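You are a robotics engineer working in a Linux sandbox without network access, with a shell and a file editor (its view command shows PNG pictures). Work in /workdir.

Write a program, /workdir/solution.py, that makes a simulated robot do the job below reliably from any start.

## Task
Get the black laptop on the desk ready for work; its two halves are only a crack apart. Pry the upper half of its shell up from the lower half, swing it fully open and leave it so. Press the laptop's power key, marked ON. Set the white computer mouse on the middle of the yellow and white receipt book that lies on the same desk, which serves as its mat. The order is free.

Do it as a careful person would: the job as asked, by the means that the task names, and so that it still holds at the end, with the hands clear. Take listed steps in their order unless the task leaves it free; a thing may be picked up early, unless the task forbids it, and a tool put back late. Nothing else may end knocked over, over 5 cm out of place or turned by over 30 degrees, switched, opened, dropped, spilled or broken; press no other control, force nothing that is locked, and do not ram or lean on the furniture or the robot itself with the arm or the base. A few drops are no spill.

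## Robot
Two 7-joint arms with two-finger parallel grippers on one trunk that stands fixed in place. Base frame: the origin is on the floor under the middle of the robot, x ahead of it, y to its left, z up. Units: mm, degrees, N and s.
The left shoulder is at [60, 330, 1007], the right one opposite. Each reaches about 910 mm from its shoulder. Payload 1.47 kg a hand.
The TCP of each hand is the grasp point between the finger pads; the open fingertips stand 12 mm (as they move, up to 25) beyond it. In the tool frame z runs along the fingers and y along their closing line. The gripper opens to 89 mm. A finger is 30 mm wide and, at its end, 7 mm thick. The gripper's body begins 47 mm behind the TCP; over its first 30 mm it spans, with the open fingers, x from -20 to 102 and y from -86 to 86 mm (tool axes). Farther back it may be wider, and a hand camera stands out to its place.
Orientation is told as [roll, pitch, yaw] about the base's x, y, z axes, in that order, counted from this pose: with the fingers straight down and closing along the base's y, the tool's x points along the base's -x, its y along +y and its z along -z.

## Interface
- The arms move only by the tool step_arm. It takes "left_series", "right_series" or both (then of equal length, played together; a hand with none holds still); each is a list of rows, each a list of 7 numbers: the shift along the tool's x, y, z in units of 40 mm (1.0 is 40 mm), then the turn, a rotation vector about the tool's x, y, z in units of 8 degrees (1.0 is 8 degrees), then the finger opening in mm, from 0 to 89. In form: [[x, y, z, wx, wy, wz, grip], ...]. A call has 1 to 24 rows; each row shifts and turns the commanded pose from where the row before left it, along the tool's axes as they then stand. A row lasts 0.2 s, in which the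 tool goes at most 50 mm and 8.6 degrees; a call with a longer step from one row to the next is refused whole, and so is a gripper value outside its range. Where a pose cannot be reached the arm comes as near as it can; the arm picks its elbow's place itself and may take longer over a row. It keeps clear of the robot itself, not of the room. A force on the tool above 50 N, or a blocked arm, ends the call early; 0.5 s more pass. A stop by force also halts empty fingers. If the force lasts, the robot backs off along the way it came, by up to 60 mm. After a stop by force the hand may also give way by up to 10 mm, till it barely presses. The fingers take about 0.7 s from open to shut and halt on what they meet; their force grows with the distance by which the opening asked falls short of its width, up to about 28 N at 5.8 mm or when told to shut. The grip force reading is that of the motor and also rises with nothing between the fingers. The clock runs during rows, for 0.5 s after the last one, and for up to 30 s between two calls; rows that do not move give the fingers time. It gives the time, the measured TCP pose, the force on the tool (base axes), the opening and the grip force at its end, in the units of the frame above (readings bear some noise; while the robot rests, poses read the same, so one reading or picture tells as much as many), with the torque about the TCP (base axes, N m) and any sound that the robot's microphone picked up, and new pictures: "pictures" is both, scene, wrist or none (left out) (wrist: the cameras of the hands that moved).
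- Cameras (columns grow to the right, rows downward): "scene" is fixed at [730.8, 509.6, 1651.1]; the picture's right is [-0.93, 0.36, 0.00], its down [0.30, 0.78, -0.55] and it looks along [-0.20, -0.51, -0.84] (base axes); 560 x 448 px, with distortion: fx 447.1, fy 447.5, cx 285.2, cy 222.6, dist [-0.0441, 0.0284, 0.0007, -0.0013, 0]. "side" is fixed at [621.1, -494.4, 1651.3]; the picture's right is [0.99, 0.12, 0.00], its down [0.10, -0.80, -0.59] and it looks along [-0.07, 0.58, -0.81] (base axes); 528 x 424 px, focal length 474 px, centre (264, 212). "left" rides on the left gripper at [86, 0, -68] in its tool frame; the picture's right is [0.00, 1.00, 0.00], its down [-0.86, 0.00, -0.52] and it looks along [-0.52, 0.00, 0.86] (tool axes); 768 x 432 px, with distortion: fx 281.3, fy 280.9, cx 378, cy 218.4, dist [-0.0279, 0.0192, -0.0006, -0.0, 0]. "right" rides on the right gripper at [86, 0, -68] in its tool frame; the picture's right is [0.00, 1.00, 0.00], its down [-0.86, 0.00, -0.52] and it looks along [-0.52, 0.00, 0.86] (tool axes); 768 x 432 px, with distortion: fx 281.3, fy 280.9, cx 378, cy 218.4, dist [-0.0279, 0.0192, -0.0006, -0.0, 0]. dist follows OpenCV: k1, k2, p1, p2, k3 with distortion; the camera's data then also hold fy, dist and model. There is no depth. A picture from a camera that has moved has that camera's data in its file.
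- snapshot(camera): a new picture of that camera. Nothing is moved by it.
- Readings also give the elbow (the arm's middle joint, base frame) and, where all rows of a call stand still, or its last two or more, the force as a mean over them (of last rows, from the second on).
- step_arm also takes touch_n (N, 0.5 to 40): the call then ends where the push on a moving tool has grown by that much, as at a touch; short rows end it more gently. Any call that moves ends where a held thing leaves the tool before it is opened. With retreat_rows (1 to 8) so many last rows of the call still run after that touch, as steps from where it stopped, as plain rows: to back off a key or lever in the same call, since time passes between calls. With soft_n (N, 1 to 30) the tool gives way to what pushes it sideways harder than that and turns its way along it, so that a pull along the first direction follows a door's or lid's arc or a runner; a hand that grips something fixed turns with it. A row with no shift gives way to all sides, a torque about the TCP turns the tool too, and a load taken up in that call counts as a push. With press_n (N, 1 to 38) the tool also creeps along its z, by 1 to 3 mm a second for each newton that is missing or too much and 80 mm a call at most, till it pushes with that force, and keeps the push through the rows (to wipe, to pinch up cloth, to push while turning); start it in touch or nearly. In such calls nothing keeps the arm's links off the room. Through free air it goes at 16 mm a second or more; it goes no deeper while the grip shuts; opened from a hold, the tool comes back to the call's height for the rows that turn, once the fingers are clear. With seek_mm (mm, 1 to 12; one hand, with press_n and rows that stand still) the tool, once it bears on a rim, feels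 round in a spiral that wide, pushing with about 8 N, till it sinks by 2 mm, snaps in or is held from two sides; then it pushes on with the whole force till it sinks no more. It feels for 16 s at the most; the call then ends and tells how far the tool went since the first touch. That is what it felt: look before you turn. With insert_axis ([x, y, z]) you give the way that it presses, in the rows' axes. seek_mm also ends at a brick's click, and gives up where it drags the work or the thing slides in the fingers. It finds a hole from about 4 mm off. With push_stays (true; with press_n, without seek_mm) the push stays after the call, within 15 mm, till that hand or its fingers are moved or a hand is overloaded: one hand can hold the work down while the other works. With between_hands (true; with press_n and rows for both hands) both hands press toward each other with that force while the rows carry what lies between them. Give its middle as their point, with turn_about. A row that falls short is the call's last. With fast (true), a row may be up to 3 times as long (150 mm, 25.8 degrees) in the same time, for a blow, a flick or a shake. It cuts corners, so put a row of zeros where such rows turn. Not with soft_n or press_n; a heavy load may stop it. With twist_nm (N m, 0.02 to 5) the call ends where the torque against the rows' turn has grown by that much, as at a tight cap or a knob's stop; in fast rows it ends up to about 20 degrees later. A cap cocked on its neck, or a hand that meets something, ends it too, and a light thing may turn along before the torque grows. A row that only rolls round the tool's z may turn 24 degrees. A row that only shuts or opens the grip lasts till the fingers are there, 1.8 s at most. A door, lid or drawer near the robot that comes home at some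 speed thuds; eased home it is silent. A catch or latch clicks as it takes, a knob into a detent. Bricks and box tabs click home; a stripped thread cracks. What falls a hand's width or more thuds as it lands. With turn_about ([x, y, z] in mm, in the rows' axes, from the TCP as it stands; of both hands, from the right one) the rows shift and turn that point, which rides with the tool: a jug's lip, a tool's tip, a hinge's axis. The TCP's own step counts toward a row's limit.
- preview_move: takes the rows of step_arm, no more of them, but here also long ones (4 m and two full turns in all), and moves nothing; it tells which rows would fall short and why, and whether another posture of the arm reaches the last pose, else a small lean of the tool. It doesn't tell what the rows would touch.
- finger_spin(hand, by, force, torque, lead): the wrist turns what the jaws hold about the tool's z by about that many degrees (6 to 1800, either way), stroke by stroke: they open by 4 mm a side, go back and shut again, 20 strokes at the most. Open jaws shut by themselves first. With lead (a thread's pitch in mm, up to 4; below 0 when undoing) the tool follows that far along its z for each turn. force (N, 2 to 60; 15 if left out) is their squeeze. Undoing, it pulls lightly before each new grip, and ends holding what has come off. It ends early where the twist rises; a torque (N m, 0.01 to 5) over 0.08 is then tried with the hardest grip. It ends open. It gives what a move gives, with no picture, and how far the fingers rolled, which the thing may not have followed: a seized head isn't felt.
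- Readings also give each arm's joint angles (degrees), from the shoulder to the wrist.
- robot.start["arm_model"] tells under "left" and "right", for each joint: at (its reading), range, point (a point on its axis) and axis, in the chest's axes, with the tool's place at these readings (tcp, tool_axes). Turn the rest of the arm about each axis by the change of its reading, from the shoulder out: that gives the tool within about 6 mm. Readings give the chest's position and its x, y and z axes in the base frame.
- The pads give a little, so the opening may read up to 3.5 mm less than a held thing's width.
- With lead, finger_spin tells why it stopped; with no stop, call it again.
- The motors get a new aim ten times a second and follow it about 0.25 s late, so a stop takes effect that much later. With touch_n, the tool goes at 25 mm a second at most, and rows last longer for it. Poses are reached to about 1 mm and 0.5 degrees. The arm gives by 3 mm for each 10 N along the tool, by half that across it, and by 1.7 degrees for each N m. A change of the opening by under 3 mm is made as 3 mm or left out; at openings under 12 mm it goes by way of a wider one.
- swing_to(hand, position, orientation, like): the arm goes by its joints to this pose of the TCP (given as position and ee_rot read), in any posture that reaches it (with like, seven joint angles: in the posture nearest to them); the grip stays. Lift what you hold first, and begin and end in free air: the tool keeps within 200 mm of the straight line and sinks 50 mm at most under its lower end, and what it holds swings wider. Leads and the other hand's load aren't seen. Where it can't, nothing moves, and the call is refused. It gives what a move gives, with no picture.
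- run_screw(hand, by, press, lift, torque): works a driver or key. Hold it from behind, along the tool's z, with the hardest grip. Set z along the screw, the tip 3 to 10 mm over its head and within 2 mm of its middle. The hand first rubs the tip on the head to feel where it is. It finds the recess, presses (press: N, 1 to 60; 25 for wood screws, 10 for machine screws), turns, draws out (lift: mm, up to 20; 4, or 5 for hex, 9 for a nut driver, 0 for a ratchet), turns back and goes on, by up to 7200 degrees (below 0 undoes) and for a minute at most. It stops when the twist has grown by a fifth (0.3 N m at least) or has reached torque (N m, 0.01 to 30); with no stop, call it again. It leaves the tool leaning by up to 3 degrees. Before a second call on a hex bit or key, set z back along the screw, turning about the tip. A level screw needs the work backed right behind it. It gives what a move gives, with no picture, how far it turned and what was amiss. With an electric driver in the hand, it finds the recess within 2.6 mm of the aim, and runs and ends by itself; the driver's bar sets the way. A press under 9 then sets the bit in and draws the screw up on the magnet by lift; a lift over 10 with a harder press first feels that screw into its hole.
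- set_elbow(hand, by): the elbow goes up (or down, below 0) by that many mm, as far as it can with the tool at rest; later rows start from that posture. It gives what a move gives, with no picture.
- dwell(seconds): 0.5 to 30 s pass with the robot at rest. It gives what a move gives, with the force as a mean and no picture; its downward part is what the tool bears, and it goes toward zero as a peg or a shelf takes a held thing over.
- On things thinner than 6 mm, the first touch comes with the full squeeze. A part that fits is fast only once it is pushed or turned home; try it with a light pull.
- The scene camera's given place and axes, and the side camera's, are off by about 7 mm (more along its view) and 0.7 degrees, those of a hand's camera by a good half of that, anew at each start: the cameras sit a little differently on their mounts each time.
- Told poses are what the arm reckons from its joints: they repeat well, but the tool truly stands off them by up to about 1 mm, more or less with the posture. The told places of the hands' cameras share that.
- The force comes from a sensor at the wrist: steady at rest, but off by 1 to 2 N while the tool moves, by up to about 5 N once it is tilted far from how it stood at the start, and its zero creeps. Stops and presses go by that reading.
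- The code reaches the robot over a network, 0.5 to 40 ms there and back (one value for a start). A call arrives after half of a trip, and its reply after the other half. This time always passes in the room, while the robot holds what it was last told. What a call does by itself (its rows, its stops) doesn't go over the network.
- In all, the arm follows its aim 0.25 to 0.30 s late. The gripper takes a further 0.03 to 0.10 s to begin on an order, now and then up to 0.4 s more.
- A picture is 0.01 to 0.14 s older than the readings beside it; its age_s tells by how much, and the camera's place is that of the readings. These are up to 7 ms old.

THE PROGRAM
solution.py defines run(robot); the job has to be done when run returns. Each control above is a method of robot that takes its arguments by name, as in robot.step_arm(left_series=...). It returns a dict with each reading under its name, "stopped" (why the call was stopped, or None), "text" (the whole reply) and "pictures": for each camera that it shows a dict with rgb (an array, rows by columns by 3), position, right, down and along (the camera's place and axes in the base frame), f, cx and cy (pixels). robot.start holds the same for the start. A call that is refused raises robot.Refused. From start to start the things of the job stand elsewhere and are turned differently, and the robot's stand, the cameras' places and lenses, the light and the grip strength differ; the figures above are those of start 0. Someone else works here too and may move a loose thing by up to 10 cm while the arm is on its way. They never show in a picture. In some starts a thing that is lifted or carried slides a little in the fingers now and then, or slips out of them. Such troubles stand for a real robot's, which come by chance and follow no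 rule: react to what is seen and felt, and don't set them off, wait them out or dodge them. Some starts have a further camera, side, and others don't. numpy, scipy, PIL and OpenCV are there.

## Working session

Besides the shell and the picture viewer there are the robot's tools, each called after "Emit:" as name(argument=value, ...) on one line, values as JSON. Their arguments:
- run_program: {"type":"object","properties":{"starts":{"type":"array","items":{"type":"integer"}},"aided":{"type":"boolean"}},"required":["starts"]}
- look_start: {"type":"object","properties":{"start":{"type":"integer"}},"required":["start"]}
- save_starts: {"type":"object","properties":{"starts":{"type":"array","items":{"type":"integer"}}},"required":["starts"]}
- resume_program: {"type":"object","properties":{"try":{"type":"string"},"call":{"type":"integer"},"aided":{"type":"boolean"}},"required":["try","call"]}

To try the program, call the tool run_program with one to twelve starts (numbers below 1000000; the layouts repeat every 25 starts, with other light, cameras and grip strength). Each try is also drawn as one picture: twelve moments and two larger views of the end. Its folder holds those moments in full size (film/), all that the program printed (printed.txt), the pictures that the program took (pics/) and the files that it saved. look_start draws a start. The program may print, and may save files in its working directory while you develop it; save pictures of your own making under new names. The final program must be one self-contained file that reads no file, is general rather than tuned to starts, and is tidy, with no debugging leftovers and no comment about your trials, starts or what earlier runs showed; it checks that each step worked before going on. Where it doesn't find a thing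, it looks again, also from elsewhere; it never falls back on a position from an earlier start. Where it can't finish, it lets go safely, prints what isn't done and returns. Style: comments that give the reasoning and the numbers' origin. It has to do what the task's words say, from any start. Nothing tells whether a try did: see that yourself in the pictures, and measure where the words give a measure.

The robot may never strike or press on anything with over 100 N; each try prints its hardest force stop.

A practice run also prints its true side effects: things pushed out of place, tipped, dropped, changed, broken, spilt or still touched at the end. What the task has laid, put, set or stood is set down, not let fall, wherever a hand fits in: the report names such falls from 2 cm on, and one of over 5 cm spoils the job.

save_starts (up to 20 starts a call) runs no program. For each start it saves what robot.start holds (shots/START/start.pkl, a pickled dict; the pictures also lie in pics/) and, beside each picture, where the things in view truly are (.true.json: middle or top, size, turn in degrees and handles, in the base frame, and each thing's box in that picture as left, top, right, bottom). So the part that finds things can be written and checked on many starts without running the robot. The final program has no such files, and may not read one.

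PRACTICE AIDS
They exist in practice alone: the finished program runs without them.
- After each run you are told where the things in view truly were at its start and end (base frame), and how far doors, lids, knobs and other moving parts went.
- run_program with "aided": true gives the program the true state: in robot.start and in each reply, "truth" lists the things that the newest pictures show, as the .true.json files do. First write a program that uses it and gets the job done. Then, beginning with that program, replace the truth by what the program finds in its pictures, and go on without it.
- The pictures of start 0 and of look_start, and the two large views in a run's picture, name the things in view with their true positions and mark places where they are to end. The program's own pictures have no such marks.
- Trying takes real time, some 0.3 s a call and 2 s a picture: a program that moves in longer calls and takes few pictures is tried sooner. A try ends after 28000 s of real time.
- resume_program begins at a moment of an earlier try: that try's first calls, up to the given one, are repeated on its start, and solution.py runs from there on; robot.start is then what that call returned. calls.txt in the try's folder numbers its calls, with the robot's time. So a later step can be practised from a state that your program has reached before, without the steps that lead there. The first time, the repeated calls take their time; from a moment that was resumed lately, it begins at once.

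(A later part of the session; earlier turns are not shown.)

Emit:
run_program(starts=[1,3,8], aided=true)

```text
start 1: the program ran to its end; ended at 27 s after 25 calls; force stops 0; side effects: none; picture: runs/006_start1/film.png
truly, at the start (base frame, mm): laptop lid middle [668.0, -14.0, 784.0], turned to 10.0 degrees (shut 0.0, open 95.0); wireless mouse middle [605.0, -292.0, 760.0], turned 8.0 degrees; receipt book middle [610.0, 248.0, 755.0], turned -94.0 degrees
truly, at the end (base frame, mm): laptop lid middle [668.0, -14.0, 784.0], turned to 10.0 degrees (shut 0.0, open 95.0); wireless mouse middle [605.0, -292.0, 760.0], turned 8.0 degrees; receipt book middle [610.0, 248.0, 755.0], turned -94.0 degrees; laptop space key middle [637.0, -15.0, 760.0], slid to -0.0 (shut 0.0, open 2.0); laptop x key middle [675.0, 54.0, 760.0], slid to -0.0 (shut 0.0, open 2.0); laptop z key middle [674.0, 74.0, 760.0], slid to -0.0 (shut 0.0, open 2.0); laptop c key middle [675.0, 33.0, 760.0], slid to -0.0 (shut 0.0, open 2.0); laptop m key middle [677.0, -49.0, 760.0], slid to -0.0 (shut 0.0, open 2.0); laptop middle [670.0, -14.0, 757.0], turned -89.0 degrees; laptop n key middle [676.0, -28.0, 760.0], slid to -0.0 (shut 0.0, open 2.0); laptop v key middle [676.0, 13.0, 760.0], slid to -0.0 (shut 0.0, open 2.0); laptop b key middle [676.0, -8.0, 760.0], slid to -0.0 (shut 0.0, open 2.0); laptop s key middle [695.0, 60.0, 760.0], slid to -0.0 (shut 0.0, open 2.0); laptop a key middle [695.0, 81.0, 760.0], slid to -0.0 (shut 0.0, open 2.0); laptop d key middle [696.0, 40.0, 760.0], slid to -0.0 (shut 0.0, open 2.0); laptop k key middle [697.0, -63.0, 760.0], slid to -0.0 (shut 0.0, open 2.0)
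truly, parts that move: laptop lid turns from 0 (shut) to 95 (open) degrees: 10 at the start, 10 to 10 on the way, 10 at the end; left mouse button slides from 0 (shut) to 2 (open) mm: -0 at the start, -0 to -0 on the way, -0 at the end; computer power key slides from 0 (shut) to 2 (open) mm: -0 at the start, -0 to -0 on the way, -0 at the end; computer screen turns from -6 (shut) to 8 (open) degrees: -0 at the start, -0 to -0 on the way, -0 at the end; printer power key slides from 0 (shut) to 2 (open) mm: -0 at the start, -0 to -0 on the way, -0 at the end; printer copy key slides from 0 (shut) to 2 (open) mm: -0 at the start, -0 to -0 on the way, -0 at the end; printer test page key slides from 0 (shut) to 2 (open) mm: -0 at the start, -0 to -0 on the way, -0 at the end; speaker power key slides from 0 (shut) to 2 (open) mm: -0 at the start, -0 to -0 on the way, -0 at the end
['stopped', 'text', 'taken', 'truth', 'pictures']
wall right t 4.2 [559.6, -250.1, 1148.8] err [-0.4 -0.1 -1.2] 0.2 F [-0.5, -0.6, 0.0] T [0.03, 0.01, 0.08] op 0.0 22.5 q [ -26.  -30.   26.  148.  -31.  -13. -138.] el [ -25. -263. 1284.] None
 right t 5.5 [559.6, -249.8, 1150.5] err [0.  0.3 1.7] 0.1 F [-0.2, -0.5, 0.6] T [0.02, 0.07, 0.07] op 88.8 0.0 q [ -26.  -30.   26.  148.  -31.  -13. -138.] el [ -25. -263. 1284.] None
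 right t 6.3 [559.6, -249.8, 1150.4] err [ 0.   0.  -0.1] 0.0 F [-0.2, -0.5, 0.6] T [0.02, 0.08, 0.07] op 88.8 0.0 q [ -26.  -30.   26.  148.  -31.  -13. -138.] el [ -25. -263. 1284.] None
 right t 7.8 [559.6, -249.8, 1150.4] err [0. 0. 0.] 0.0 F [-0.1, -0.6, 0.5] T [0.03, 0.06, 0.1] op 0.0 20.9 q [ -26.  -30.   26.  148.  -31.  -13. -138.] el [ -25. -263. 1284.] None
wall left t 10.7 [559.6, 249.3, 1150.4] err [-0.4 -0.7  0.4] 0.2 F [0.3, 0.5, 0.5] T [-0.03, 0.08, -0.08] op 0.0 18.9 q [ -25.  -30.   27.  148.  -28.  -13. -142.] el [ -26.  264. 1284.] None
 left t 12.0 [559.7, 249.4, 1150.5] err [0.1 0.1 0.1] 0.1 F [0.2, 0.5, 0.5] T [-0.03, 0.07, -0.09] op 88.8 0.2 q [ -25.  -30.   27.  148.  -28.  -12. -142.] el [ -26.  264. 1284.] None
 left t 12.8 [559.7, 249.4, 1150.5] err [0. 0. 0.] 0.0 F [0.3, 0.6, 0.5] T [-0.03, 0.08, -0.1] op 88.8 0.0 q [ -25.  -30.   27.  148.  -28.  -12. -142.] el [ -26.  264. 1284.] None
 left t 14.1 [559.7, 249.4, 1150.5] err [0. 0. 0.] 0.0 F [0.3, 0.6, 0.6] T [-0.03, 0.09, -0.09] op 0.0 22.7 q [ -25.  -30.   27.  148.  -28.  -12. -142.] el [ -26.  264. 1284.] None
pre right t 19.5 [493.1, -79.7, 853.8] err [ 0.  -0.1 -0.2] 0.3 F [-0.3, -0.6, 0.7] T [-0.01, 0.08, 0.07] op 0.0 20.8 q [ 43.  33.  -3. 152.  19. -72.  94.] el [ 210. -194. 1225.] None
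pre left t 24.7 [485.6, 80.1, 856.3] err [ 0.1 -0.  -0.7] 0.1 F [0.1, 0.8, 0.1] T [-0.03, 0.03, -0.1] op 0.0 22.1 q [ 38.  24.   3. 155.  22. -59.  88.] el [ 189.  226. 1254.] None
front left t 25.9 [515.9, 60.2, 787.3] err [0.4 0.1 0.3] 0.1 F [0.4, 0.9, 0.5] T [-0.04, 0.09, -0.13] op 0.0 22.6 q [ 37.  42.   3. 143.  20. -65.  90.] el [ 245.  187. 1191.] None
front right t 27.0 [513.1, -59.2, 784.0] err [0.  0.4 0. ] 0.3 F [0.1, -0.6, 0.6] T [-0.01, 0.09, 0.08] op 0.0 21.1 q [ 44.  50.  -4. 140.  19. -77.  96.] el [ 249. -155. 1155.] None

start 3: the program ran to its end; ended at 28 s after 25 calls; force stops 0; side effects: none; picture: runs/006_start3/film.png
truly, at the start (base frame, mm): laptop lid middle [718.0, -64.0, 784.0], turned to 10.0 degrees (shut 0.0, open 95.0); wireless mouse middle [677.0, -317.0, 760.0], turned 52.0 degrees; receipt book middle [686.0, 189.0, 755.0], turned 64.0 degrees
truly, at the end (base frame, mm): laptop lid middle [718.0, -64.0, 784.0], turned to 10.0 degrees (shut 0.0, open 95.0); wireless mouse middle [677.0, -317.0, 760.0], turned 52.0 degrees; receipt book middle [686.0, 189.0, 755.0], turned 64.0 degrees; laptop space key middle [687.0, -65.0, 760.0], slid to -0.0 (shut 0.0, open 2.0); laptop x key middle [725.0, 4.0, 760.0], slid to -0.0 (shut 0.0, open 2.0); laptop z key middle [724.0, 24.0, 760.0], slid to -0.0 (shut 0.0, open 2.0); laptop c key middle [725.0, -17.0, 760.0], slid to -0.0 (shut 0.0, open 2.0); laptop m key middle [727.0, -99.0, 760.0], slid to -0.0 (shut 0.0, open 2.0); laptop middle [720.0, -64.0, 757.0], turned -89.0 degrees; laptop n key middle [726.0, -78.0, 760.0], slid to -0.0 (shut 0.0, open 2.0); laptop v key middle [726.0, -37.0, 760.0], slid to -0.0 (shut 0.0, open 2.0); laptop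 b key middle [726.0, -58.0, 760.0], slid to -0.0 (shut 0.0, open 2.0); laptop s key middle [745.0, 10.0, 760.0], slid to -0.0 (shut 0.0, open 2.0); laptop a key middle [745.0, 31.0, 760.0], slid to -0.0 (shut 0.0, open 2.0); laptop d key middle [746.0, -10.0, 760.0], slid to -0.0 (shut 0.0, open 2.0); laptop k key middle [747.0, -113.0, 760.0], slid to -0.0 (shut 0.0, open 2.0)
truly, parts that move: laptop lid turns from 0 (shut) to 95 (open) degrees: 10 at the start, 10 to 10 on the way, 10 at the end; left mouse button slides from 0 (shut) to 2 (open) mm: -0 at the start, -0 to -0 on the way, -0 at the end; computer screen turns from -6 (shut) to 8 (open) degrees: -0 at the start, -0 to -0 on the way, -0 at the end; computer power key slides from 0 (shut) to 2 (open) mm: -0 at the start, -0 to -0 on the way, -0 at the end; printer power key slides from 0 (shut) to 2 (open) mm: -0 at the start, -0 to -0 on the way, -0 at the end; printer copy key slides from 0 (shut) to 2 (open) mm: -0 at the start, -0 to -0 on the way, -0 at the end; speaker power key slides from 0 (shut) to 2 (open) mm: -0 at the start, -0 to -0 on the way, -0 at the end; printer test page key slides from 0 (shut) to 2 (open) mm: -0 at the start, -0 to -0 on the way, -0 at the end
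['stopped', 'text', 'taken', 'truth', 'pictures']
wall right t 4.4 [559.6, -249.8, 1149.7] err [-0.4  0.2 -0.3] 0.3 F [1.3, 0.7, -0.2] T [-0.06, 0.12, -0.12] op 0.0 22.5 q [ -25.  -30.   27.  148.  -28.  -13. -142.] el [ -26. -264. 1284.] None
 right t 5.8 [559.6, -249.8, 1149.8] err [0.  0.  0.1] 0.0 F [1.4, 0.7, -0.2] T [-0.06, 0.12, -0.13] op 88.7 0.1 q [ -25.  -30.   27.  148.  -28.  -13. -142.] el [ -26. -264. 1284.] None
 right t 6.5 [559.6, -249.8, 1149.8] err [0. 0. 0.] 0.0 F [1.3, 0.6, -0.2] T [-0.05, 0.12, -0.11] op 88.7 0.0 q [ -25.  -30.   27.  148.  -28.  -13. -142.] el [ -26. -264. 1284.] None
 right t 7.9 [559.6, -249.7, 1149.8] err [0.  0.1 0. ] 0.0 F [1.3, 0.6, -0.1] T [-0.05, 0.13, -0.11] op 0.0 23.0 q [ -25.  -30.   27.  148.  -28.  -13. -142.] el [ -26. -264. 1284.] None
wall left t 10.8 [560.3, 250.0, 1150.0] err [0.3 0.  0. ] 0.2 F [-0.3, -0.3, 0.2] T [0.03, -0.01, 0.11] op 0.0 22.6 q [ -26.  -30.   27.  148.  -28.  -13. -140.] el [ -25.  261. 1284.] None
 left t 12.2 [560.3, 250.0, 1149.7] err [ 0.   0.  -0.3] 0.1 F [-0.3, -0.2, 0.2] T [0.03, 0.0, 0.1] op 88.7 0.1 q [ -26.  -30.   27.  148.  -28.  -13. -140.] el [ -25.  261. 1284.] None
 left t 12.9 [560.3, 250.0, 1149.7] err [0. 0. 0.] 0.0 F [-0.3, -0.1, 0.2] T [0.03, 0.0, 0.08] op 88.7 0.1 q [ -26.  -30.   27.  148.  -28.  -13. -140.] el [ -25.  261. 1284.] None
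 left t 14.3 [560.3, 250.1, 1149.7] err [0.  0.1 0. ] 0.0 F [-0.5, -0.1, 0.4] T [0.02, 0.02, 0.09] op 0.0 22.5 q [ -26.  -30.   27.  148.  -28.  -13. -140.] el [ -25.  261. 1284.] None
pre right t 19.8 [543.1, -129.3, 854.5] err [0.  0.3 0.5] 0.2 F [1.5, 0.5, -0.4] T [0.01, 0.11, 0.01] op 0.0 22.6 q [ 42.  35. -18. 149.   2. -70. 102.] el [ 227. -202. 1218.] None
pre left t 25.0 [535.5, 30.2, 856.4] err [ 0.   0.1 -0.6] 0.1 F [-0.3, -0.1, 0.4] T [0.05, -0.01, 0.07] op 0.0 22.6 q [ 42.  29.   1. 141.  26. -51.  84.] el [ 199.  204. 1238.] None
front left t 26.3 [565.4, 9.9, 787.1] err [-0.1 -0.2  0.1] 0.0 F [-0.4, 0.0, 0.1] T [0.02, -0.04, 0.05] op 0.0 22.7 q [ 42.  45.  -0. 129.  23. -54.  88.] el [ 242.  167. 1177.] None
front right t 27.4 [562.7, -110.3, 783.0] err [-0.4 -0.7 -1. ] 0.2 F [1.3, 0.6, -0.8] T [0.03, 0.05, -0.02] op 0.0 23.1 q [ 41.  52. -16. 137.   6. -74. 104.] el [ 266. -168. 1149.] None

start 8: the program ran to its end; ended at 27 s after 25 calls; force stops 0; side effects: none; picture: runs/006_start8/film.png
truly, at the start (base frame, mm): laptop lid middle [668.0, -14.0, 784.0], turned to 10.0 degrees (shut 0.0, open 95.0); wireless mouse middle [650.0, -257.0, 760.0], turned 144.0 degrees; receipt book middle [660.0, 235.0, 755.0], turned 0.0 degrees
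truly, at the end (base frame, mm): laptop lid middle [668.0, -14.0, 784.0], turned to 10.0 degrees (shut 0.0, open 95.0); wireless mouse middle [650.0, -257.0, 760.0], turned 144.0 degrees; receipt book middle [660.0, 235.0, 755.0], turned 0.0 degrees; laptop space key middle [637.0, -15.0, 760.0], slid to -0.0 (shut 0.0, open 2.0); laptop x key middle [675.0, 54.0, 760.0], slid to -0.0 (shut 0.0, open 2.0); laptop z key middle [674.0, 74.0, 760.0], slid to -0.0 (shut 0.0, open 2.0); laptop c key middle [675.0, 33.0, 760.0], slid to -0.0 (shut 0.0, open 2.0); laptop m key middle [677.0, -49.0, 760.0], slid to -0.0 (shut 0.0, open 2.0); laptop middle [670.0, -14.0, 757.0], turned -89.0 degrees; laptop n key middle [676.0, -28.0, 760.0], slid to -0.0 (shut 0.0, open 2.0); laptop v key middle [676.0, 13.0, 760.0], slid to -0.0 (shut 0.0, open 2.0); laptop b key middle [676.0, -8.0, 760.0], slid to -0.0 (shut 0.0, open 2.0); laptop s key middle [695.0, 60.0, 760.0], slid to -0.0 (shut 0.0, open 2.0); laptop a key middle [695.0, 81.0, 760.0], slid to -0.0 (shut 0.0, open 2.0); laptop d key middle [696.0, 40.0, 760.0], slid to -0.0 (shut 0.0, open 2.0); laptop k key middle [697.0, -63.0, 760.0], slid to -0.0 (shut 0.0, open 2.0)
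truly, parts that move: laptop lid turns from 0 (shut) to 95 (open) degrees: 10 at the start, 10 to 10 on the way, 10 at the end; left mouse button slides from 0 (shut) to 2 (open) mm: -0 at the start, -0 to -0 on the way, -0 at the end; computer power key slides from 0 (shut) to 2 (open) mm: -0 at the start, -0 to -0 on the way, -0 at the end; computer screen turns from -6 (shut) to 8 (open) degrees: -0 at the start, -0 to -0 on the way, -0 at the end; printer power key slides from 0 (shut) to 2 (open) mm: -0 at the start, -0 to -0 on the way, -0 at the end; printer copy key slides from 0 (shut) to 2 (open) mm: -0 at the start, -0 to -0 on the way, -0 at the end; printer test page key slides from 0 (shut) to 2 (open) mm: -0 at the start, -0 to -0 on the way, -0 at the end; speaker power key slides from 0 (shut) to 2 (open) mm: -0 at the start, -0 to -0 on the way, -0 at the end
['stopped', 'text', 'taken', 'truth', 'pictures']
wall right t 4.2 [560.3, -250.1, 1150.2] err [ 0.3 -0.1  0.2] 0.1 F [-0.6, 1.0, 0.2] T [-0.05, 0.0, -0.14] op 0.0 19.2 q [ -25.  -30.   27.  148.  -28.  -13. -141.] el [ -25. -264. 1285.] None
 right t 5.5 [560.4, -250.1, 1150.4] err [0.1 0.  0.2] 0.0 F [-0.5, 1.2, 0.2] T [-0.06, 0.0, -0.16] op 88.7 0.0 q [ -25.  -30.   27.  148.  -28.  -13. -141.] el [ -25. -264. 1284.] None
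 right t 6.3 [560.4, -250.1, 1150.4] err [0. 0. 0.] 0.0 F [-0.6, 1.1, 0.2] T [-0.06, 0.0, -0.16] op 88.7 0.0 q [ -25.  -30.   27.  148.  -28.  -13. -141.] el [ -25. -264. 1284.] None
 right t 7.6 [560.3, -250.1, 1150.4] err [-0.1  0.   0. ] 0.0 F [-0.5, 1.0, 0.3] T [-0.05, 0.02, -0.14] op 0.0 23.2 q [ -25.  -30.   27.  148.  -28.  -13. -141.] el [ -25. -264. 1284.] None
wall left t 10.3 [559.9, 250.3, 1150.0] err [-0.1  0.3  0. ] 0.2 F [0.0, 0.1, -0.1] T [0.0, -0.02, 0.0] op 0.0 22.4 q [ -25.  -30.   27.  148.  -26.  -13. -143.] el [ -26.  263. 1284.] None
 left t 11.7 [559.9, 250.2, 1149.8] err [ 0.  -0.1 -0.2] 0.0 F [0.0, 0.2, -0.1] T [-0.01, -0.03, -0.01] op 88.7 0.0 q [ -25.  -30.   27.  148.  -26.  -13. -143.] el [ -26.  263. 1284.] None
 left t 12.4 [559.9, 250.2, 1149.8] err [0. 0. 0.] 0.0 F [-0.1, 0.2, 0.0] T [-0.01, -0.02, -0.01] op 88.7 0.0 q [ -25.  -30.   27.  148.  -26.  -13. -143.] el [ -26.  263. 1284.] None
 left t 13.8 [559.9, 250.2, 1149.9] err [0.  0.  0.1] 0.0 F [-0.2, 0.2, 0.0] T [-0.01, -0.02, -0.01] op 0.0 20.5 q [ -25.  -30.   27.  148.  -26.  -13. -143.] el [ -26.  263. 1284.] None
pre right t 19.1 [493.2, -79.7, 853.7] err [ 0.1 -0.1 -0.3] 0.1 F [-0.6, 1.0, 0.0] T [-0.05, -0.03, -0.17] op 0.0 22.8 q [ 43.  33.  -4. 152.  19. -72.  94.] el [ 211. -192. 1224.] None
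pre left t 24.3 [485.7, 79.6, 857.3] err [ 0.2 -0.5  0.3] 0.1 F [0.0, 0.5, 0.0] T [-0.02, 0.01, -0.03] op 0.0 20.2 q [ 38.  24.   4. 155.  22. -59.  88.] el [ 188.  226. 1255.] None
front left t 25.5 [515.5, 60.6, 785.9] err [ 0.   0.5 -1.1] 0.2 F [0.4, -0.3, -0.3] T [0.02, 0.0, 0.04] op 0.0 20.3 q [ 37.  42.   3. 143.  20. -65.  89.] el [ 246.  188. 1191.] None
front right t 26.6 [513.2, -59.4, 783.7] err [ 0.1  0.2 -0.3] 0.2 F [-0.9, 0.6, 0.1] T [-0.04, -0.03, -0.13] op 0.0 22.5 q [ 43.  50.  -2. 140.  19. -76.  95.] el [ 251. -157. 1156.] None
```

```bash
cd /workdir; ls; ls dev; cat dev/lib.py; cat dev/see.py; ls runs 2>/dev/null | head -30
```

```text
dev
pics
runs
shots
solution.py
start0
c_lap.jpg
c_mouse.jpg
col.py
common.py
crop.py
e1.py
e2.py
e3.py
e4.py
k2.py
kin.py
lib.py
m_left0.jpg
m_left1.jpg
m_left2.jpg
m_right0.jpg
m_right1.jpg
m_right2.jpg
m_scene0.jpg
m_scene1.jpg
m_scene2.jpg
m_side0.jpg
m_side1.jpg
m_side2.jpg
off.py
rect.py
see.py
show.py
summ.py
t_f.py
top.jpg
v.jpg
z1.py
import pickle, numpy as np
from scipy.spatial.transform import Rotation as Rot
np.set_printoptions(precision=1,suppress=True,linewidth=200)
R0=np.diag([-1.,1,-1])
def ori(az,tilt,roll=0):
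    return Rot.from_euler('z',az,degrees=True).as_matrix()@Rot.from_euler('y',-tilt,degrees=True).as_matrix()@R0@Rot.from_euler('z',roll,degrees=True).as_matrix()
def rpy(R): return Rot.from_matrix(R@R0).as_euler('xyz',degrees=True)
class Bot:
    def __init__(s,robot):
        s.robot=robot; s.r=dict(robot.start); s.grip={h:s.r[h+'_opening'] for h in('left','right')}; s.n=0; s.truth={}
        s.note(robot.start)
    def note(s,r):
        s.r.update(r)
        for t in r.get('truth',[]) or []: s.truth[t['name']]=t
        return r
    def pose(s,h): return np.array(s.r[h+'_position'],float),Rot.from_euler('xyz',s.r[h+'_ee_rot'],degrees=True).as_matrix()@R0
    def rows(s,h,way,grip,mm=30,deg=7):
        p,R=s.pose(h); out=[]
        for p1,R1 in way:
            p1=np.array(p1,float); rv=Rot.from_matrix(R.T@R1).as_rotvec()
            n=max(1,int(np.ceil(max(np.linalg.norm(p1-p)/mm,np.degrees(np.linalg.norm(rv))/deg))))
            d=(p1-p)/n
            for i in range(n):
                out.append([*map(float,R.T@d/40),*map(float,np.degrees(rv)/n/8),float(grip)]); R=R@Rot.from_rotvec(rv/n).as_matrix()
            p=p1
        return out
    def go(s,h,way,grip=None,mm=30,deg=7,tag='',**k):
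        if grip is not None: s.grip[h]=grip
        rows=s.rows(h,way,min(89,s.grip[h]),mm,deg)
        for i in range(0,len(rows),24):
            r=s.note(s.robot.step_arm(**{h+'_series':rows[i:i+24]},**k))
            if r['stopped']: break
        s.show(h,tag,way[-1]); return r
    def show(s,h,tag,goal=None):
        r=s.r; e=''
        if goal is not None:
            p,R=s.pose(h); e=f'err {p-goal[0]} {np.degrees(Rot.from_matrix(R.T@goal[1]).magnitude()):.1f}'
        print(tag,h,'t',r['clock'],r[h+'_position'],e,'F',r[h+'_contact_force'],'T',r[h+'_ft_torque'],'op',r[h+'_opening'],r[h+'_finger_force'],'q',np.array(r[h+'_joint angles']).round(),'el',np.array(r[h+'_elbow']).round(),r['stopped'])
    def snap(s,cam,name):
        r=s.robot.snapshot(camera=cam); s.note(r); pickle.dump(dict(r['pictures'][cam],read={k:v for k,v in r.items() if k not in('pictures','text')}),open(name+'.pkl','wb')); return r
    def swing(s,h,p,R,like,tag=''):
        r=s.note(s.robot.swing_to(hand=h,position=[float(v) for v in p],orientation=[float(v) for v in rpy(R)],like=[float(v) for v in like])); s.show(h,tag,(np.array(p),R)); return r
    def lid(s):
        s.snap('scene','tmp'); t=s.truth['laptop lid']; print('   LID',t['now'],t['pivot'],t['handles'],t['axis'])
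import itertools

import cv2
import numpy as np
from scipy.spatial.transform import Rotation

# ---------------------------------------------------------------- measures
LAPTOP = (218.0, 306.0, 10.5)
HINGE = np.array([99.5, 0.0, 14.0])
LID_LENGTH, LID_THICK = 207.0, 5.0
BOOK = (160.0, 100.0, 10.0)
MOUSE = (50.0, 29.0, 20.0)
MOUSE_WAIST = 12.0
FINGER_HALF, TIP_THICK, FINGER_THICK = 15.0, 6.3, 11.3

DOWN = np.diag([-1.0, 1.0, -1.0])


def turn(axis, degrees):
    return Rotation.from_euler(axis, degrees, degrees=True).as_matrix()


def ramp(value, zero, one):
    return np.clip((value - zero) / (one - zero), 0.0, 1.0)


def wrap(degrees, period=360.0):
    return (degrees + period / 2) % period - period / 2


def placed(pose, points):
    return np.asarray(points, float) @ turn("z", pose[3]).T + pose[:3]


def local(pose, points):
    return (np.asarray(points, float) - pose[:3]) @ turn("z", pose[3])


def tip_reach(opening):
    return np.sqrt(55.0 ** 2 - (opening / 2 - 8.5) ** 2) - 30.5


def box(xs, ys, zs, cuts=2):
    return np.array(list(itertools.product(np.linspace(*xs, cuts), np.linspace(*ys, cuts), zs)))


def finger_parts(opening):
    tip, inner = tip_reach(opening), opening / 2
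    wide = (-FINGER_HALF, FINGER_HALF)
    parts = []
    for side in ([1, 1, 1], [1, -1, 1]):
        parts += [box(wide, (inner, inner + TIP_THICK), (tip - 36, tip)) * side,
                  box(wide, (inner + 2, inner + FINGER_THICK), (tip - 36, tip - 18)) * side]
    return parts


class View:
    def __init__(self, picture, origin=None, axes=None, blind=()):
        self.origin = np.asarray(picture["position"] if origin is None else origin, float)
        self.axes = np.array([picture[k] for k in ("right", "down", "along")]) if axes is None else axes
        self.focal = np.array([picture["f"], picture.get("fy", picture["f"])])
        self.centre = np.array([picture["cx"], picture["cy"]])
        self.dist = picture.get("dist", np.zeros(5))
        rgb = cv2.GaussianBlur(np.asarray(picture["rgb"], np.float32), (0, 0), 0.8) + 1
        r, g, b = cv2.split(rgb)
        wood = ramp(g / r, 0.80, 0.72) * ramp(g / r, 0.45, 0.53) * ramp(b / g, 0.45, 0.55) * ramp(b / g, 0.92, 0.82) * ramp(r, 50, 80)
        level = np.median(r[wood > 0.8]) if np.any(wood > 0.8) else 180.0
        self.rgb = rgb / level
        self.maps = {
            "wood": wood,
            "dark": ramp(r / level, 0.85, 0.25),
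            "white": ramp(b / r, 0.50, 0.92) * ramp(b / level, 0.25, 0.60),
            "yellow": ramp(b / g, 0.55, 0.38) * ramp(g / r, 0.66, 0.75) * ramp(r / level, 0.45, 0.75),
            "cover": np.maximum(ramp(g / r, 0.62, 0.88), ramp(r / level, 0.5, 0.2)),
            "light": rgb.mean(axis=2) / level,
        }
        clear = np.ones(r.shape, np.uint8)
        for part in blind:
            cv2.fillConvexPoly(clear, cv2.convexHull(self.project(part).astype(np.int32)), 0)
        self.maps["clear"] = cv2.erode(clear, np.ones((13, 13))).astype(np.float32)

    def depth(self, points):
        return (points - self.origin) @ self.axes[2]

    def rays(self, points):
        seen = (points - self.origin) @ self.axes.T
        return seen[..., :2] / np.maximum(seen[..., 2:], 1.0)

    def project(self, points):
        x, y = np.moveaxis(np.clip(self.rays(points), -4, 4), -1, 0)
        k1, k2, p1, p2, k3 = self.dist
        r2 = x * x + y * y
        gain = 1 + r2 * (k1 + r2 * (k2 + r2 * k3))
        bent = np.stack([x * gain + 2 * p1 * x * y + p2 * (r2 + 2 * x * x),
                         y * gain + p1 * (r2 + 2 * y * y) + 2 * p2 * x * y], axis=-1)
        return bent * self.focal + self.centre

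    def read(self, name, pixels):
        return cv2.remap(self.maps[name], pixels.astype(np.float32), None, cv2.INTER_LINEAR)


def outline(view, parts, spacing):
    hulls, first = [], 0
    for part in parts:
        ahead = np.flatnonzero(view.depth(part) > 15)
        if len(ahead) >= 3:
            flat = view.rays(part[ahead]).astype(np.float32)
            order = cv2.convexHull(flat, returnPoints=False)[:, 0]
            if len(order) >= 3:
                hulls.append((first + ahead[order], flat[order]))
        first += len(part)
    corners, weights, nudged = np.vstack(parts), [], []
    for ring, polygon in hulls:
        after = np.roll(ring, -1)
        length = np.linalg.norm(corners[after] - corners[ring], axis=1)
        ends = np.cumsum(length)
        along = np.arange(spacing / 2, ends[-1], spacing)
        edge = np.searchsorted(ends, along)
        share = 1 - (ends[edge] - along) / length[edge]
        a, b = ring[edge], after[edge]
        flat = view.rays(corners[a] + share[:, None] * (corners[b] - corners[a]))
        free = np.ones(len(a), bool)
        for _, other in hulls:
            if other is not polygon:
                free &= [cv2.pointPolygonTest(other, point, True) < -2e-3 for point in flat.tolist()]
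        weights.append(np.column_stack([a, b, share])[free])
    return np.vstack(weights) if weights else np.zeros((0, 3))


def on_edges(parts, marks, slide=0.0):
    corners = np.vstack(parts)
    a, b = corners[marks[:, 0].astype(int)], corners[marks[:, 1].astype(int)]
    return a + (marks[:, 2:] + slide) * (b - a)


def match_edges(view, parts, feature, spacing, radius, least):
    marks = outline(view, parts, spacing)
    if len(marks) == 0:
        return None
    points = on_edges(parts, marks)
    pixels = view.project(points)
    tangent = view.project(on_edges(parts, marks, 1e-3)) - pixels
    normal = tangent[:, ::-1] * [1, -1] / (np.linalg.norm(tangent, axis=1, keepdims=True) + 1e-12)
    seen = view.read("clear", pixels[None])[0] > 0.99
    if not seen.any():
        return None
    marks, points, pixels, normal = marks[seen], points[seen], pixels[seen], normal[seen]
    reach = np.maximum(radius * view.focal[0] / view.depth(points), 2.0)
    offsets = np.arange(-np.ceil(reach.max()) - 2, np.ceil(reach.max()) + 2.1, 0.5)
    line = pixels[:, None] + offsets[:, None] * normal[:, None]
    profile, clear = view.read(feature, line), view.read("clear", line)
    drop = (profile[:, :-6] - profile[:, 6:]) * (np.minimum(clear[:, :-6], clear[:, 6:]) > 0.99)
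    offsets = offsets[3:-3]
    peak = (drop >= np.roll(drop, 1, 1)) & (drop >= np.roll(drop, -1, 1)) & (abs(offsets) <= reach[:, None])
    best = np.argmax(peak * drop * (1 - 0.5 * (offsets / reach[:, None]) ** 2), axis=1)
    rows = np.arange(len(best))
    found = peak[rows, best] & (drop[rows, best] > least)
    return marks, normal, pixels + offsets[best, None] * normal, found


def fit(shape, guess, sigma, views, feature, spacing, radii, least=0.15):
    guess, sigma = np.array(guess, float), np.array(sigma, float)
    value, quality, seen = guess.copy(), 0.0, 0
    spread = sigma
    for radius in radii:
        matches = [(v, match_edges(v, shape(value), feature, spacing, radius, least)) for v in views]
        matches = [(v, m) for v, m in matches if m is not None]
        if not matches:
            break
        found = np.concatenate([m[3] for _, m in matches])
        size = np.concatenate([v.depth(on_edges(shape(value), m[0])) / v.focal[0] for v, m in matches])

        def misses(p):
            parts = shape(p)
            return np.concatenate([((v.project(on_edges(parts, marks)) - edge) * normal).sum(1)
                                   for v, (marks, normal, edge, _) in matches])

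        scale = np.maximum(radius / size / 4, 0.7)
        for _ in range(3):
            miss = misses(value)
            slope = np.column_stack([misses(value + step) - miss for step in 0.05 * np.eye(len(value))]) / 0.05
            weight = found / (1 + (miss / scale) ** 2) ** 2
            stiffness = slope.T @ (weight[:, None] * slope) + np.diag(sigma ** -2)
            value -= np.linalg.solve(stiffness, slope.T @ (weight * miss) + (value - guess) / sigma ** 2)
        quality = np.mean(found & (abs(misses(value)) < np.maximum(1.2, 1.0 / size)))
        seen = len(found)
        spread = np.sqrt(np.diag(np.linalg.inv(stiffness)))
    return value, quality, seen, spread


def draw(view, parts, spacing=3, k=1, gamma=0.7):
    im = (255 * np.clip(view.rgb[:, :, ::-1] * 0.7, 0, 1) ** gamma).astype(np.uint8)
    im[view.maps['clear'] < 1, 0] += 40
    im = cv2.resize(im, None, fx=k, fy=k, interpolation=cv2.INTER_CUBIC)
    marks = outline(view, parts, spacing)
    if len(marks):
        for p in view.project(on_edges(parts, marks)):
            cv2.circle(im, tuple(((p + .5) * k - .5).round().astype(int).tolist()), 1, (0, 255, 0), -1)
    return im
003_start0
004_start0
005_start0
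006_start1
006_start3
006_start8
```

```bash
cd /workdir; cat dev/e4.py; cat dev/kin.py; cat dev/common.py; cat dev/show.py; cat dev/rect.py; cat dev/t_f.py
```

```text
def run(robot):
    b=Bot(robot); lid=b.truth['laptop lid']; piv=np.array(lid['pivot'])
    def up(R): return -R[:,1] if R[2,1]<0 else R[:,1]
    b.note(robot.step_arm(left_series=[[0,0,0,0,0,0,0]],right_series=[[0,0,0,0,0,0,0]])); b.grip={'left':0,'right':0}
    b.snap('left','shut_l'); r=b.snap('right','shut_r'); print(list(r))
    for h,sg in(('right',1),('left',-1)):
        b.swing(h,[560,-250*sg,1150],ori(0,70,0),[15,10,0,110,0,-10,-165],'wall')
        b.snap(h,'wall0_'+h[0])
        b.go(h,[b.pose(h)],89); b.go(h,[b.pose(h)],89); b.snap(h,'wall89_'+h[0]); b.go(h,[b.pose(h)],0)
    RL=ori(-20,60,90); RR=ori(20,68,-90)
    pr=np.array([piv[0]-185,piv[1]-40,775])-24*RR[:,2]
    pl=np.array([piv[0]-194,piv[1]+65,775])-24*RL[:,2]
    b.swing('right',pr+[-70,-20,70],RR,[34,22,0,148,17,-50,86],'pre')
    b.swing('left',pl+[-70,20,70],RL,[34,22,0,148,17,-50,86],'pre')
    b.snap('left','look_l'); b.snap('right','look_r'); b.snap('scene','look_c')
    b.go('left',[(pl+[-40,0,0],RL)],tag='front')
    b.go('right',[(pr+[-50,0,0],RR)],tag='front')
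    b.snap('left','front_l'); b.snap('right','front_r');b.snap('scene','front_c')
import pickle,numpy as np
from scipy.spatial.transform import Rotation as Rot
from scipy.optimize import least_squares
D=pickle.load(open('/workdir/shots/0/start.pkl','rb'))
AM=D['arm_model']; CH=np.array([0,0,1007.])
R0=np.diag([-1.,1,-1])
def fk(h,q,pts=False):
    m=AM[h]; R=np.eye(3); t=np.zeros(3); P=[]
    for i in range(7):
        a=np.array(m['axis'][i]); a/=np.linalg.norm(a); p=np.array(m['point'][i])
        P.append(R@p+t+CH)
        Ri=Rot.from_rotvec(a*np.radians(q[i]-m['at'][i])).as_matrix()
        t=t+R@(p-Ri@p); R=R@Ri
    out=(R@np.array(m['tcp'])+t+CH, R@np.array(m['tool_axes']).T)
    return out+(np.array(P),) if pts else out
def ik(h,p,R,q0,w=0.02):
    rg=np.array(AM[h]['range']); q0=np.clip(q0,rg[:,0]+1e-3,rg[:,1]-1e-3)
    def f(q):
        a,b=fk(h,q)
        return np.r_[a-p,Rot.from_matrix(b@R.T).as_rotvec()*300,w*(q-q0)]
    r=least_squares(f,q0,bounds=(rg[:,0],rg[:,1]))
    return r.x,np.linalg.norm(r.fun[:6])
def ori(az,tilt,roll=0):
    """tool leaning by tilt from straight down toward azimuth az, rolled about its own z"""
    return Rot.from_euler('z',az,degrees=True).as_matrix()@Rot.from_euler('y',-tilt,degrees=True).as_matrix()@R0@Rot.from_euler('z',roll,degrees=True).as_matrix()
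def track(h,q,p1,R1,n=12):
    p0,Ra=fk(h,q); rv=Rot.from_matrix(R1@Ra.T).as_rotvec(); worst=0
    for i in range(1,n+1):
        q,e=ik(h,p0+(p1-p0)*i/n,Rot.from_rotvec(rv*i/n).as_matrix()@Ra,q); worst=max(worst,e)
    return q,worst
if __name__=='__main__':
    np.set_printoptions(precision=0,suppress=True,linewidth=200)
    for h in('right','left'):
      q0=np.array(AM[h]['at']); sg=1 if h=='right' else -1
      for az in (0,20*sg):
       for roll in (0,90,-90):
        q=q0; print(h,az,roll)
        for p in ([540,-80*sg,900],[560,-80*sg,790],[610,-80*sg,790],[680,-80*sg,910],[810,-80*sg,970]):
            q,e=track(h,q,np.array(p,float),ori(az,70,roll))
            P=fk(h,q,True)[2]
            print('   ',p,q,round(e,1),'elbow',P[3],'wrist',P[5])
import pickle,json,glob,cv2,numpy as np
np.set_printoptions(precision=2,suppress=True,linewidth=200)
def start(s):
    d=pickle.load(open(f'/workdir/shots/{s}/start.pkl','rb')); T={}
    for f in glob.glob(f'/workdir/shots/{s}/pics/*.true.json'):
        for t in json.load(open(f))['things']: T[t['name']]=t
    piv=np.array(T['laptop lid']['pivot'])
    T['laptop']=np.array([piv[0]-99.3,piv[1]-1.9,750,1.1])
    m=T['wireless mouse']; T['mouse']=np.array([*m['centre'][:2],750,m['yaw']-90])
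    m=T['receipt book']; T['book']=np.array([*m['centre'][:2],750,m['yaw']+90])
    return d,T
def place(p,pts):
    a=np.radians(p[3]); R=np.array([[np.cos(a),-np.sin(a),0],[np.sin(a),np.cos(a),0],[0,0,1]])
    return np.array(pts,float)@R.T+p[:3]
import sys,pickle,cv2,numpy as np
ims=[]
for f in sys.argv[2:]:
    im=pickle.load(open(f,'rb'))['rgb'][:,:,::-1] if f.endswith('pkl') else cv2.imread(f)
    im=(255*(im/255.)**float(sys.argv[1])).astype(np.uint8)
    c=np.zeros((448,768,3),np.uint8); c[:im.shape[0],:im.shape[1]]=im[:448,:768]; ims.append(c)
if len(ims)%2: ims.append(ims[0]*0)
cv2.imwrite('/workdir/dev/v.jpg',np.vstack([np.hstack(ims[i:i+2]) for i in range(0,len(ims),2)]),[1,92])
import pickle,json,cv2,numpy as np,sys
def project(c,P):
    d=np.asarray(P,float)-c['position']; z=d@c['along']; x=d@c['right']/z; y=d@c['down']/z
    k1,k2,p1,p2,k3=c.get('dist',np.zeros(5)); r2=x*x+y*y; g=1+k1*r2+k2*r2**2+k3*r2**3
    return np.stack([c['f']*(x*g+2*p1*x*y+p2*(r2+2*x*x))+c['cx'],c.get('fy',c['f'])*(y*g+p1*(r2+2*y*y)+2*p2*x*y)+c['cy']],-1)
def top(c,z,x0,x1,y0,y1,mm=1.0,grid=50):
    xs=np.arange(x1,x0,-mm); ys=np.arange(y1,y0,-mm)
    X,Y=np.meshgrid(xs,ys,indexing='ij'); uv=project(c,np.stack([X,Y,np.full_like(X,z)],-1)).astype(np.float32)
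    im=cv2.remap(np.ascontiguousarray(c['rgb'][:,:,::-1]),uv[...,0],uv[...,1],cv2.INTER_CUBIC)
    if grid:
        for x in range(int(np.ceil(x0/grid))*grid,int(x1),grid):
            r=int((x1-x)/mm); im[r,::4]=(0,255,0); cv2.putText(im,str(x),(0,r),0,0.4,(0,255,255))
        for y in range(int(np.ceil(y0/grid))*grid,int(y1),grid):
            r=min(int((y1-y)/mm),im.shape[1]-1); im[::4,r]=(0,255,0); cv2.putText(im,str(y),(r,10),0,0.4,(0,255,255))
    return im
if __name__=='__main__':
    d=pickle.load(open('shots/0/start.pkl','rb'))
    ims=[top(d['pictures'][c],750.,450.,1100.,-550.,400.,1.1) for c in('scene','side','left','right')]
    cv2.imwrite('dev/top.jpg',np.vstack([np.hstack(ims[:2]),np.hstack(ims[2:])]))
import sys; sys.path.insert(0,'dev')
from common import *; import see; from see import *
N=np.array([[0,1,0],[-.8559,0,-.5171],[-.5171,0,.8559]]); C=np.array([86.3,0,-67.])
def shape(p,w=88.9):
    R=Rotation.from_rotvec(p[3:6],degrees=True).as_matrix()
    return [(V-C)@R.T+C+p[:3] for V in finger_parts(w)]
knuck=[box((-20,25),(s*30,s*75),(-45,-19)) for s in(1,-1)]
res=[];ims=[]
for s in range(25):
    d,T=start(s)
    for h in('left','right'):
        v=View(d['pictures'][h],C,N,knuck)
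        p,q,n,sp=fit(shape,np.zeros(6),[2.5]*3+[.3]*3,[v],'dark',1.5,(7,5,3,2,1),0.1)
        res.append(p); print(s,h,p,round(q,2),n,sp)
        if s<4: ims.append(draw(v,shape(p),1.5,2)[480:,340:1200])
print(np.median(res,0),np.std(res,0))
cv2.imwrite('dev/v.jpg',np.vstack([np.hstack(ims[i:i+2]) for i in range(0,8,2)]))
```

```bash
cd /workdir; ls runs/006_start1 runs/006_start1/*/ | head -80; R=runs/006_start1; F=$(dirname $(find $R -name 'wall0_l.pkl')); echo $F; python dev/show.py 0.7 $F/wall0_l.pkl $F/wall89_l.pkl $F/look_l.pkl $F/look_r.pkl $F/front_l.pkl $F/front_r.pkl
```

```text
runs/006_start1:
calls.txt
film
film.png
front_c.pkl
front_l.pkl
front_r.pkl
look_c.pkl
look_l.pkl
look_r.pkl
pics
printed.txt
shut_l.pkl
shut_r.pkl
solution.py
wall0_l.pkl
wall0_r.pkl
wall89_l.pkl
wall89_r.pkl

runs/006_start1/film/:
00_0s.png
01_6s.png
02_6s.png
03_11s.png
04_19s.png
05_19s.png
06_25s.png
07_25s.png
08_25s.png
09_27s.png
10_27s.png
11_27s.png

runs/006_start1/pics/:
000_left.json
000_left.png
000_right.json
000_right.png
000_scene.json
000_scene.png
000_side.json
000_side.png
002_left.json
002_left.png
003_right.json
003_right.png
005_right.json
005_right.png
009_right.json
009_right.png
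013_left.json
013_left.png
016_left.json
016_left.png
022_left.json
022_left.png
023_right.json
023_right.png
024_scene.json
024_scene.png
027_left.json
027_left.png
028_right.json
028_right.png
029_scene.json
029_scene.png
runs/006_start1
```

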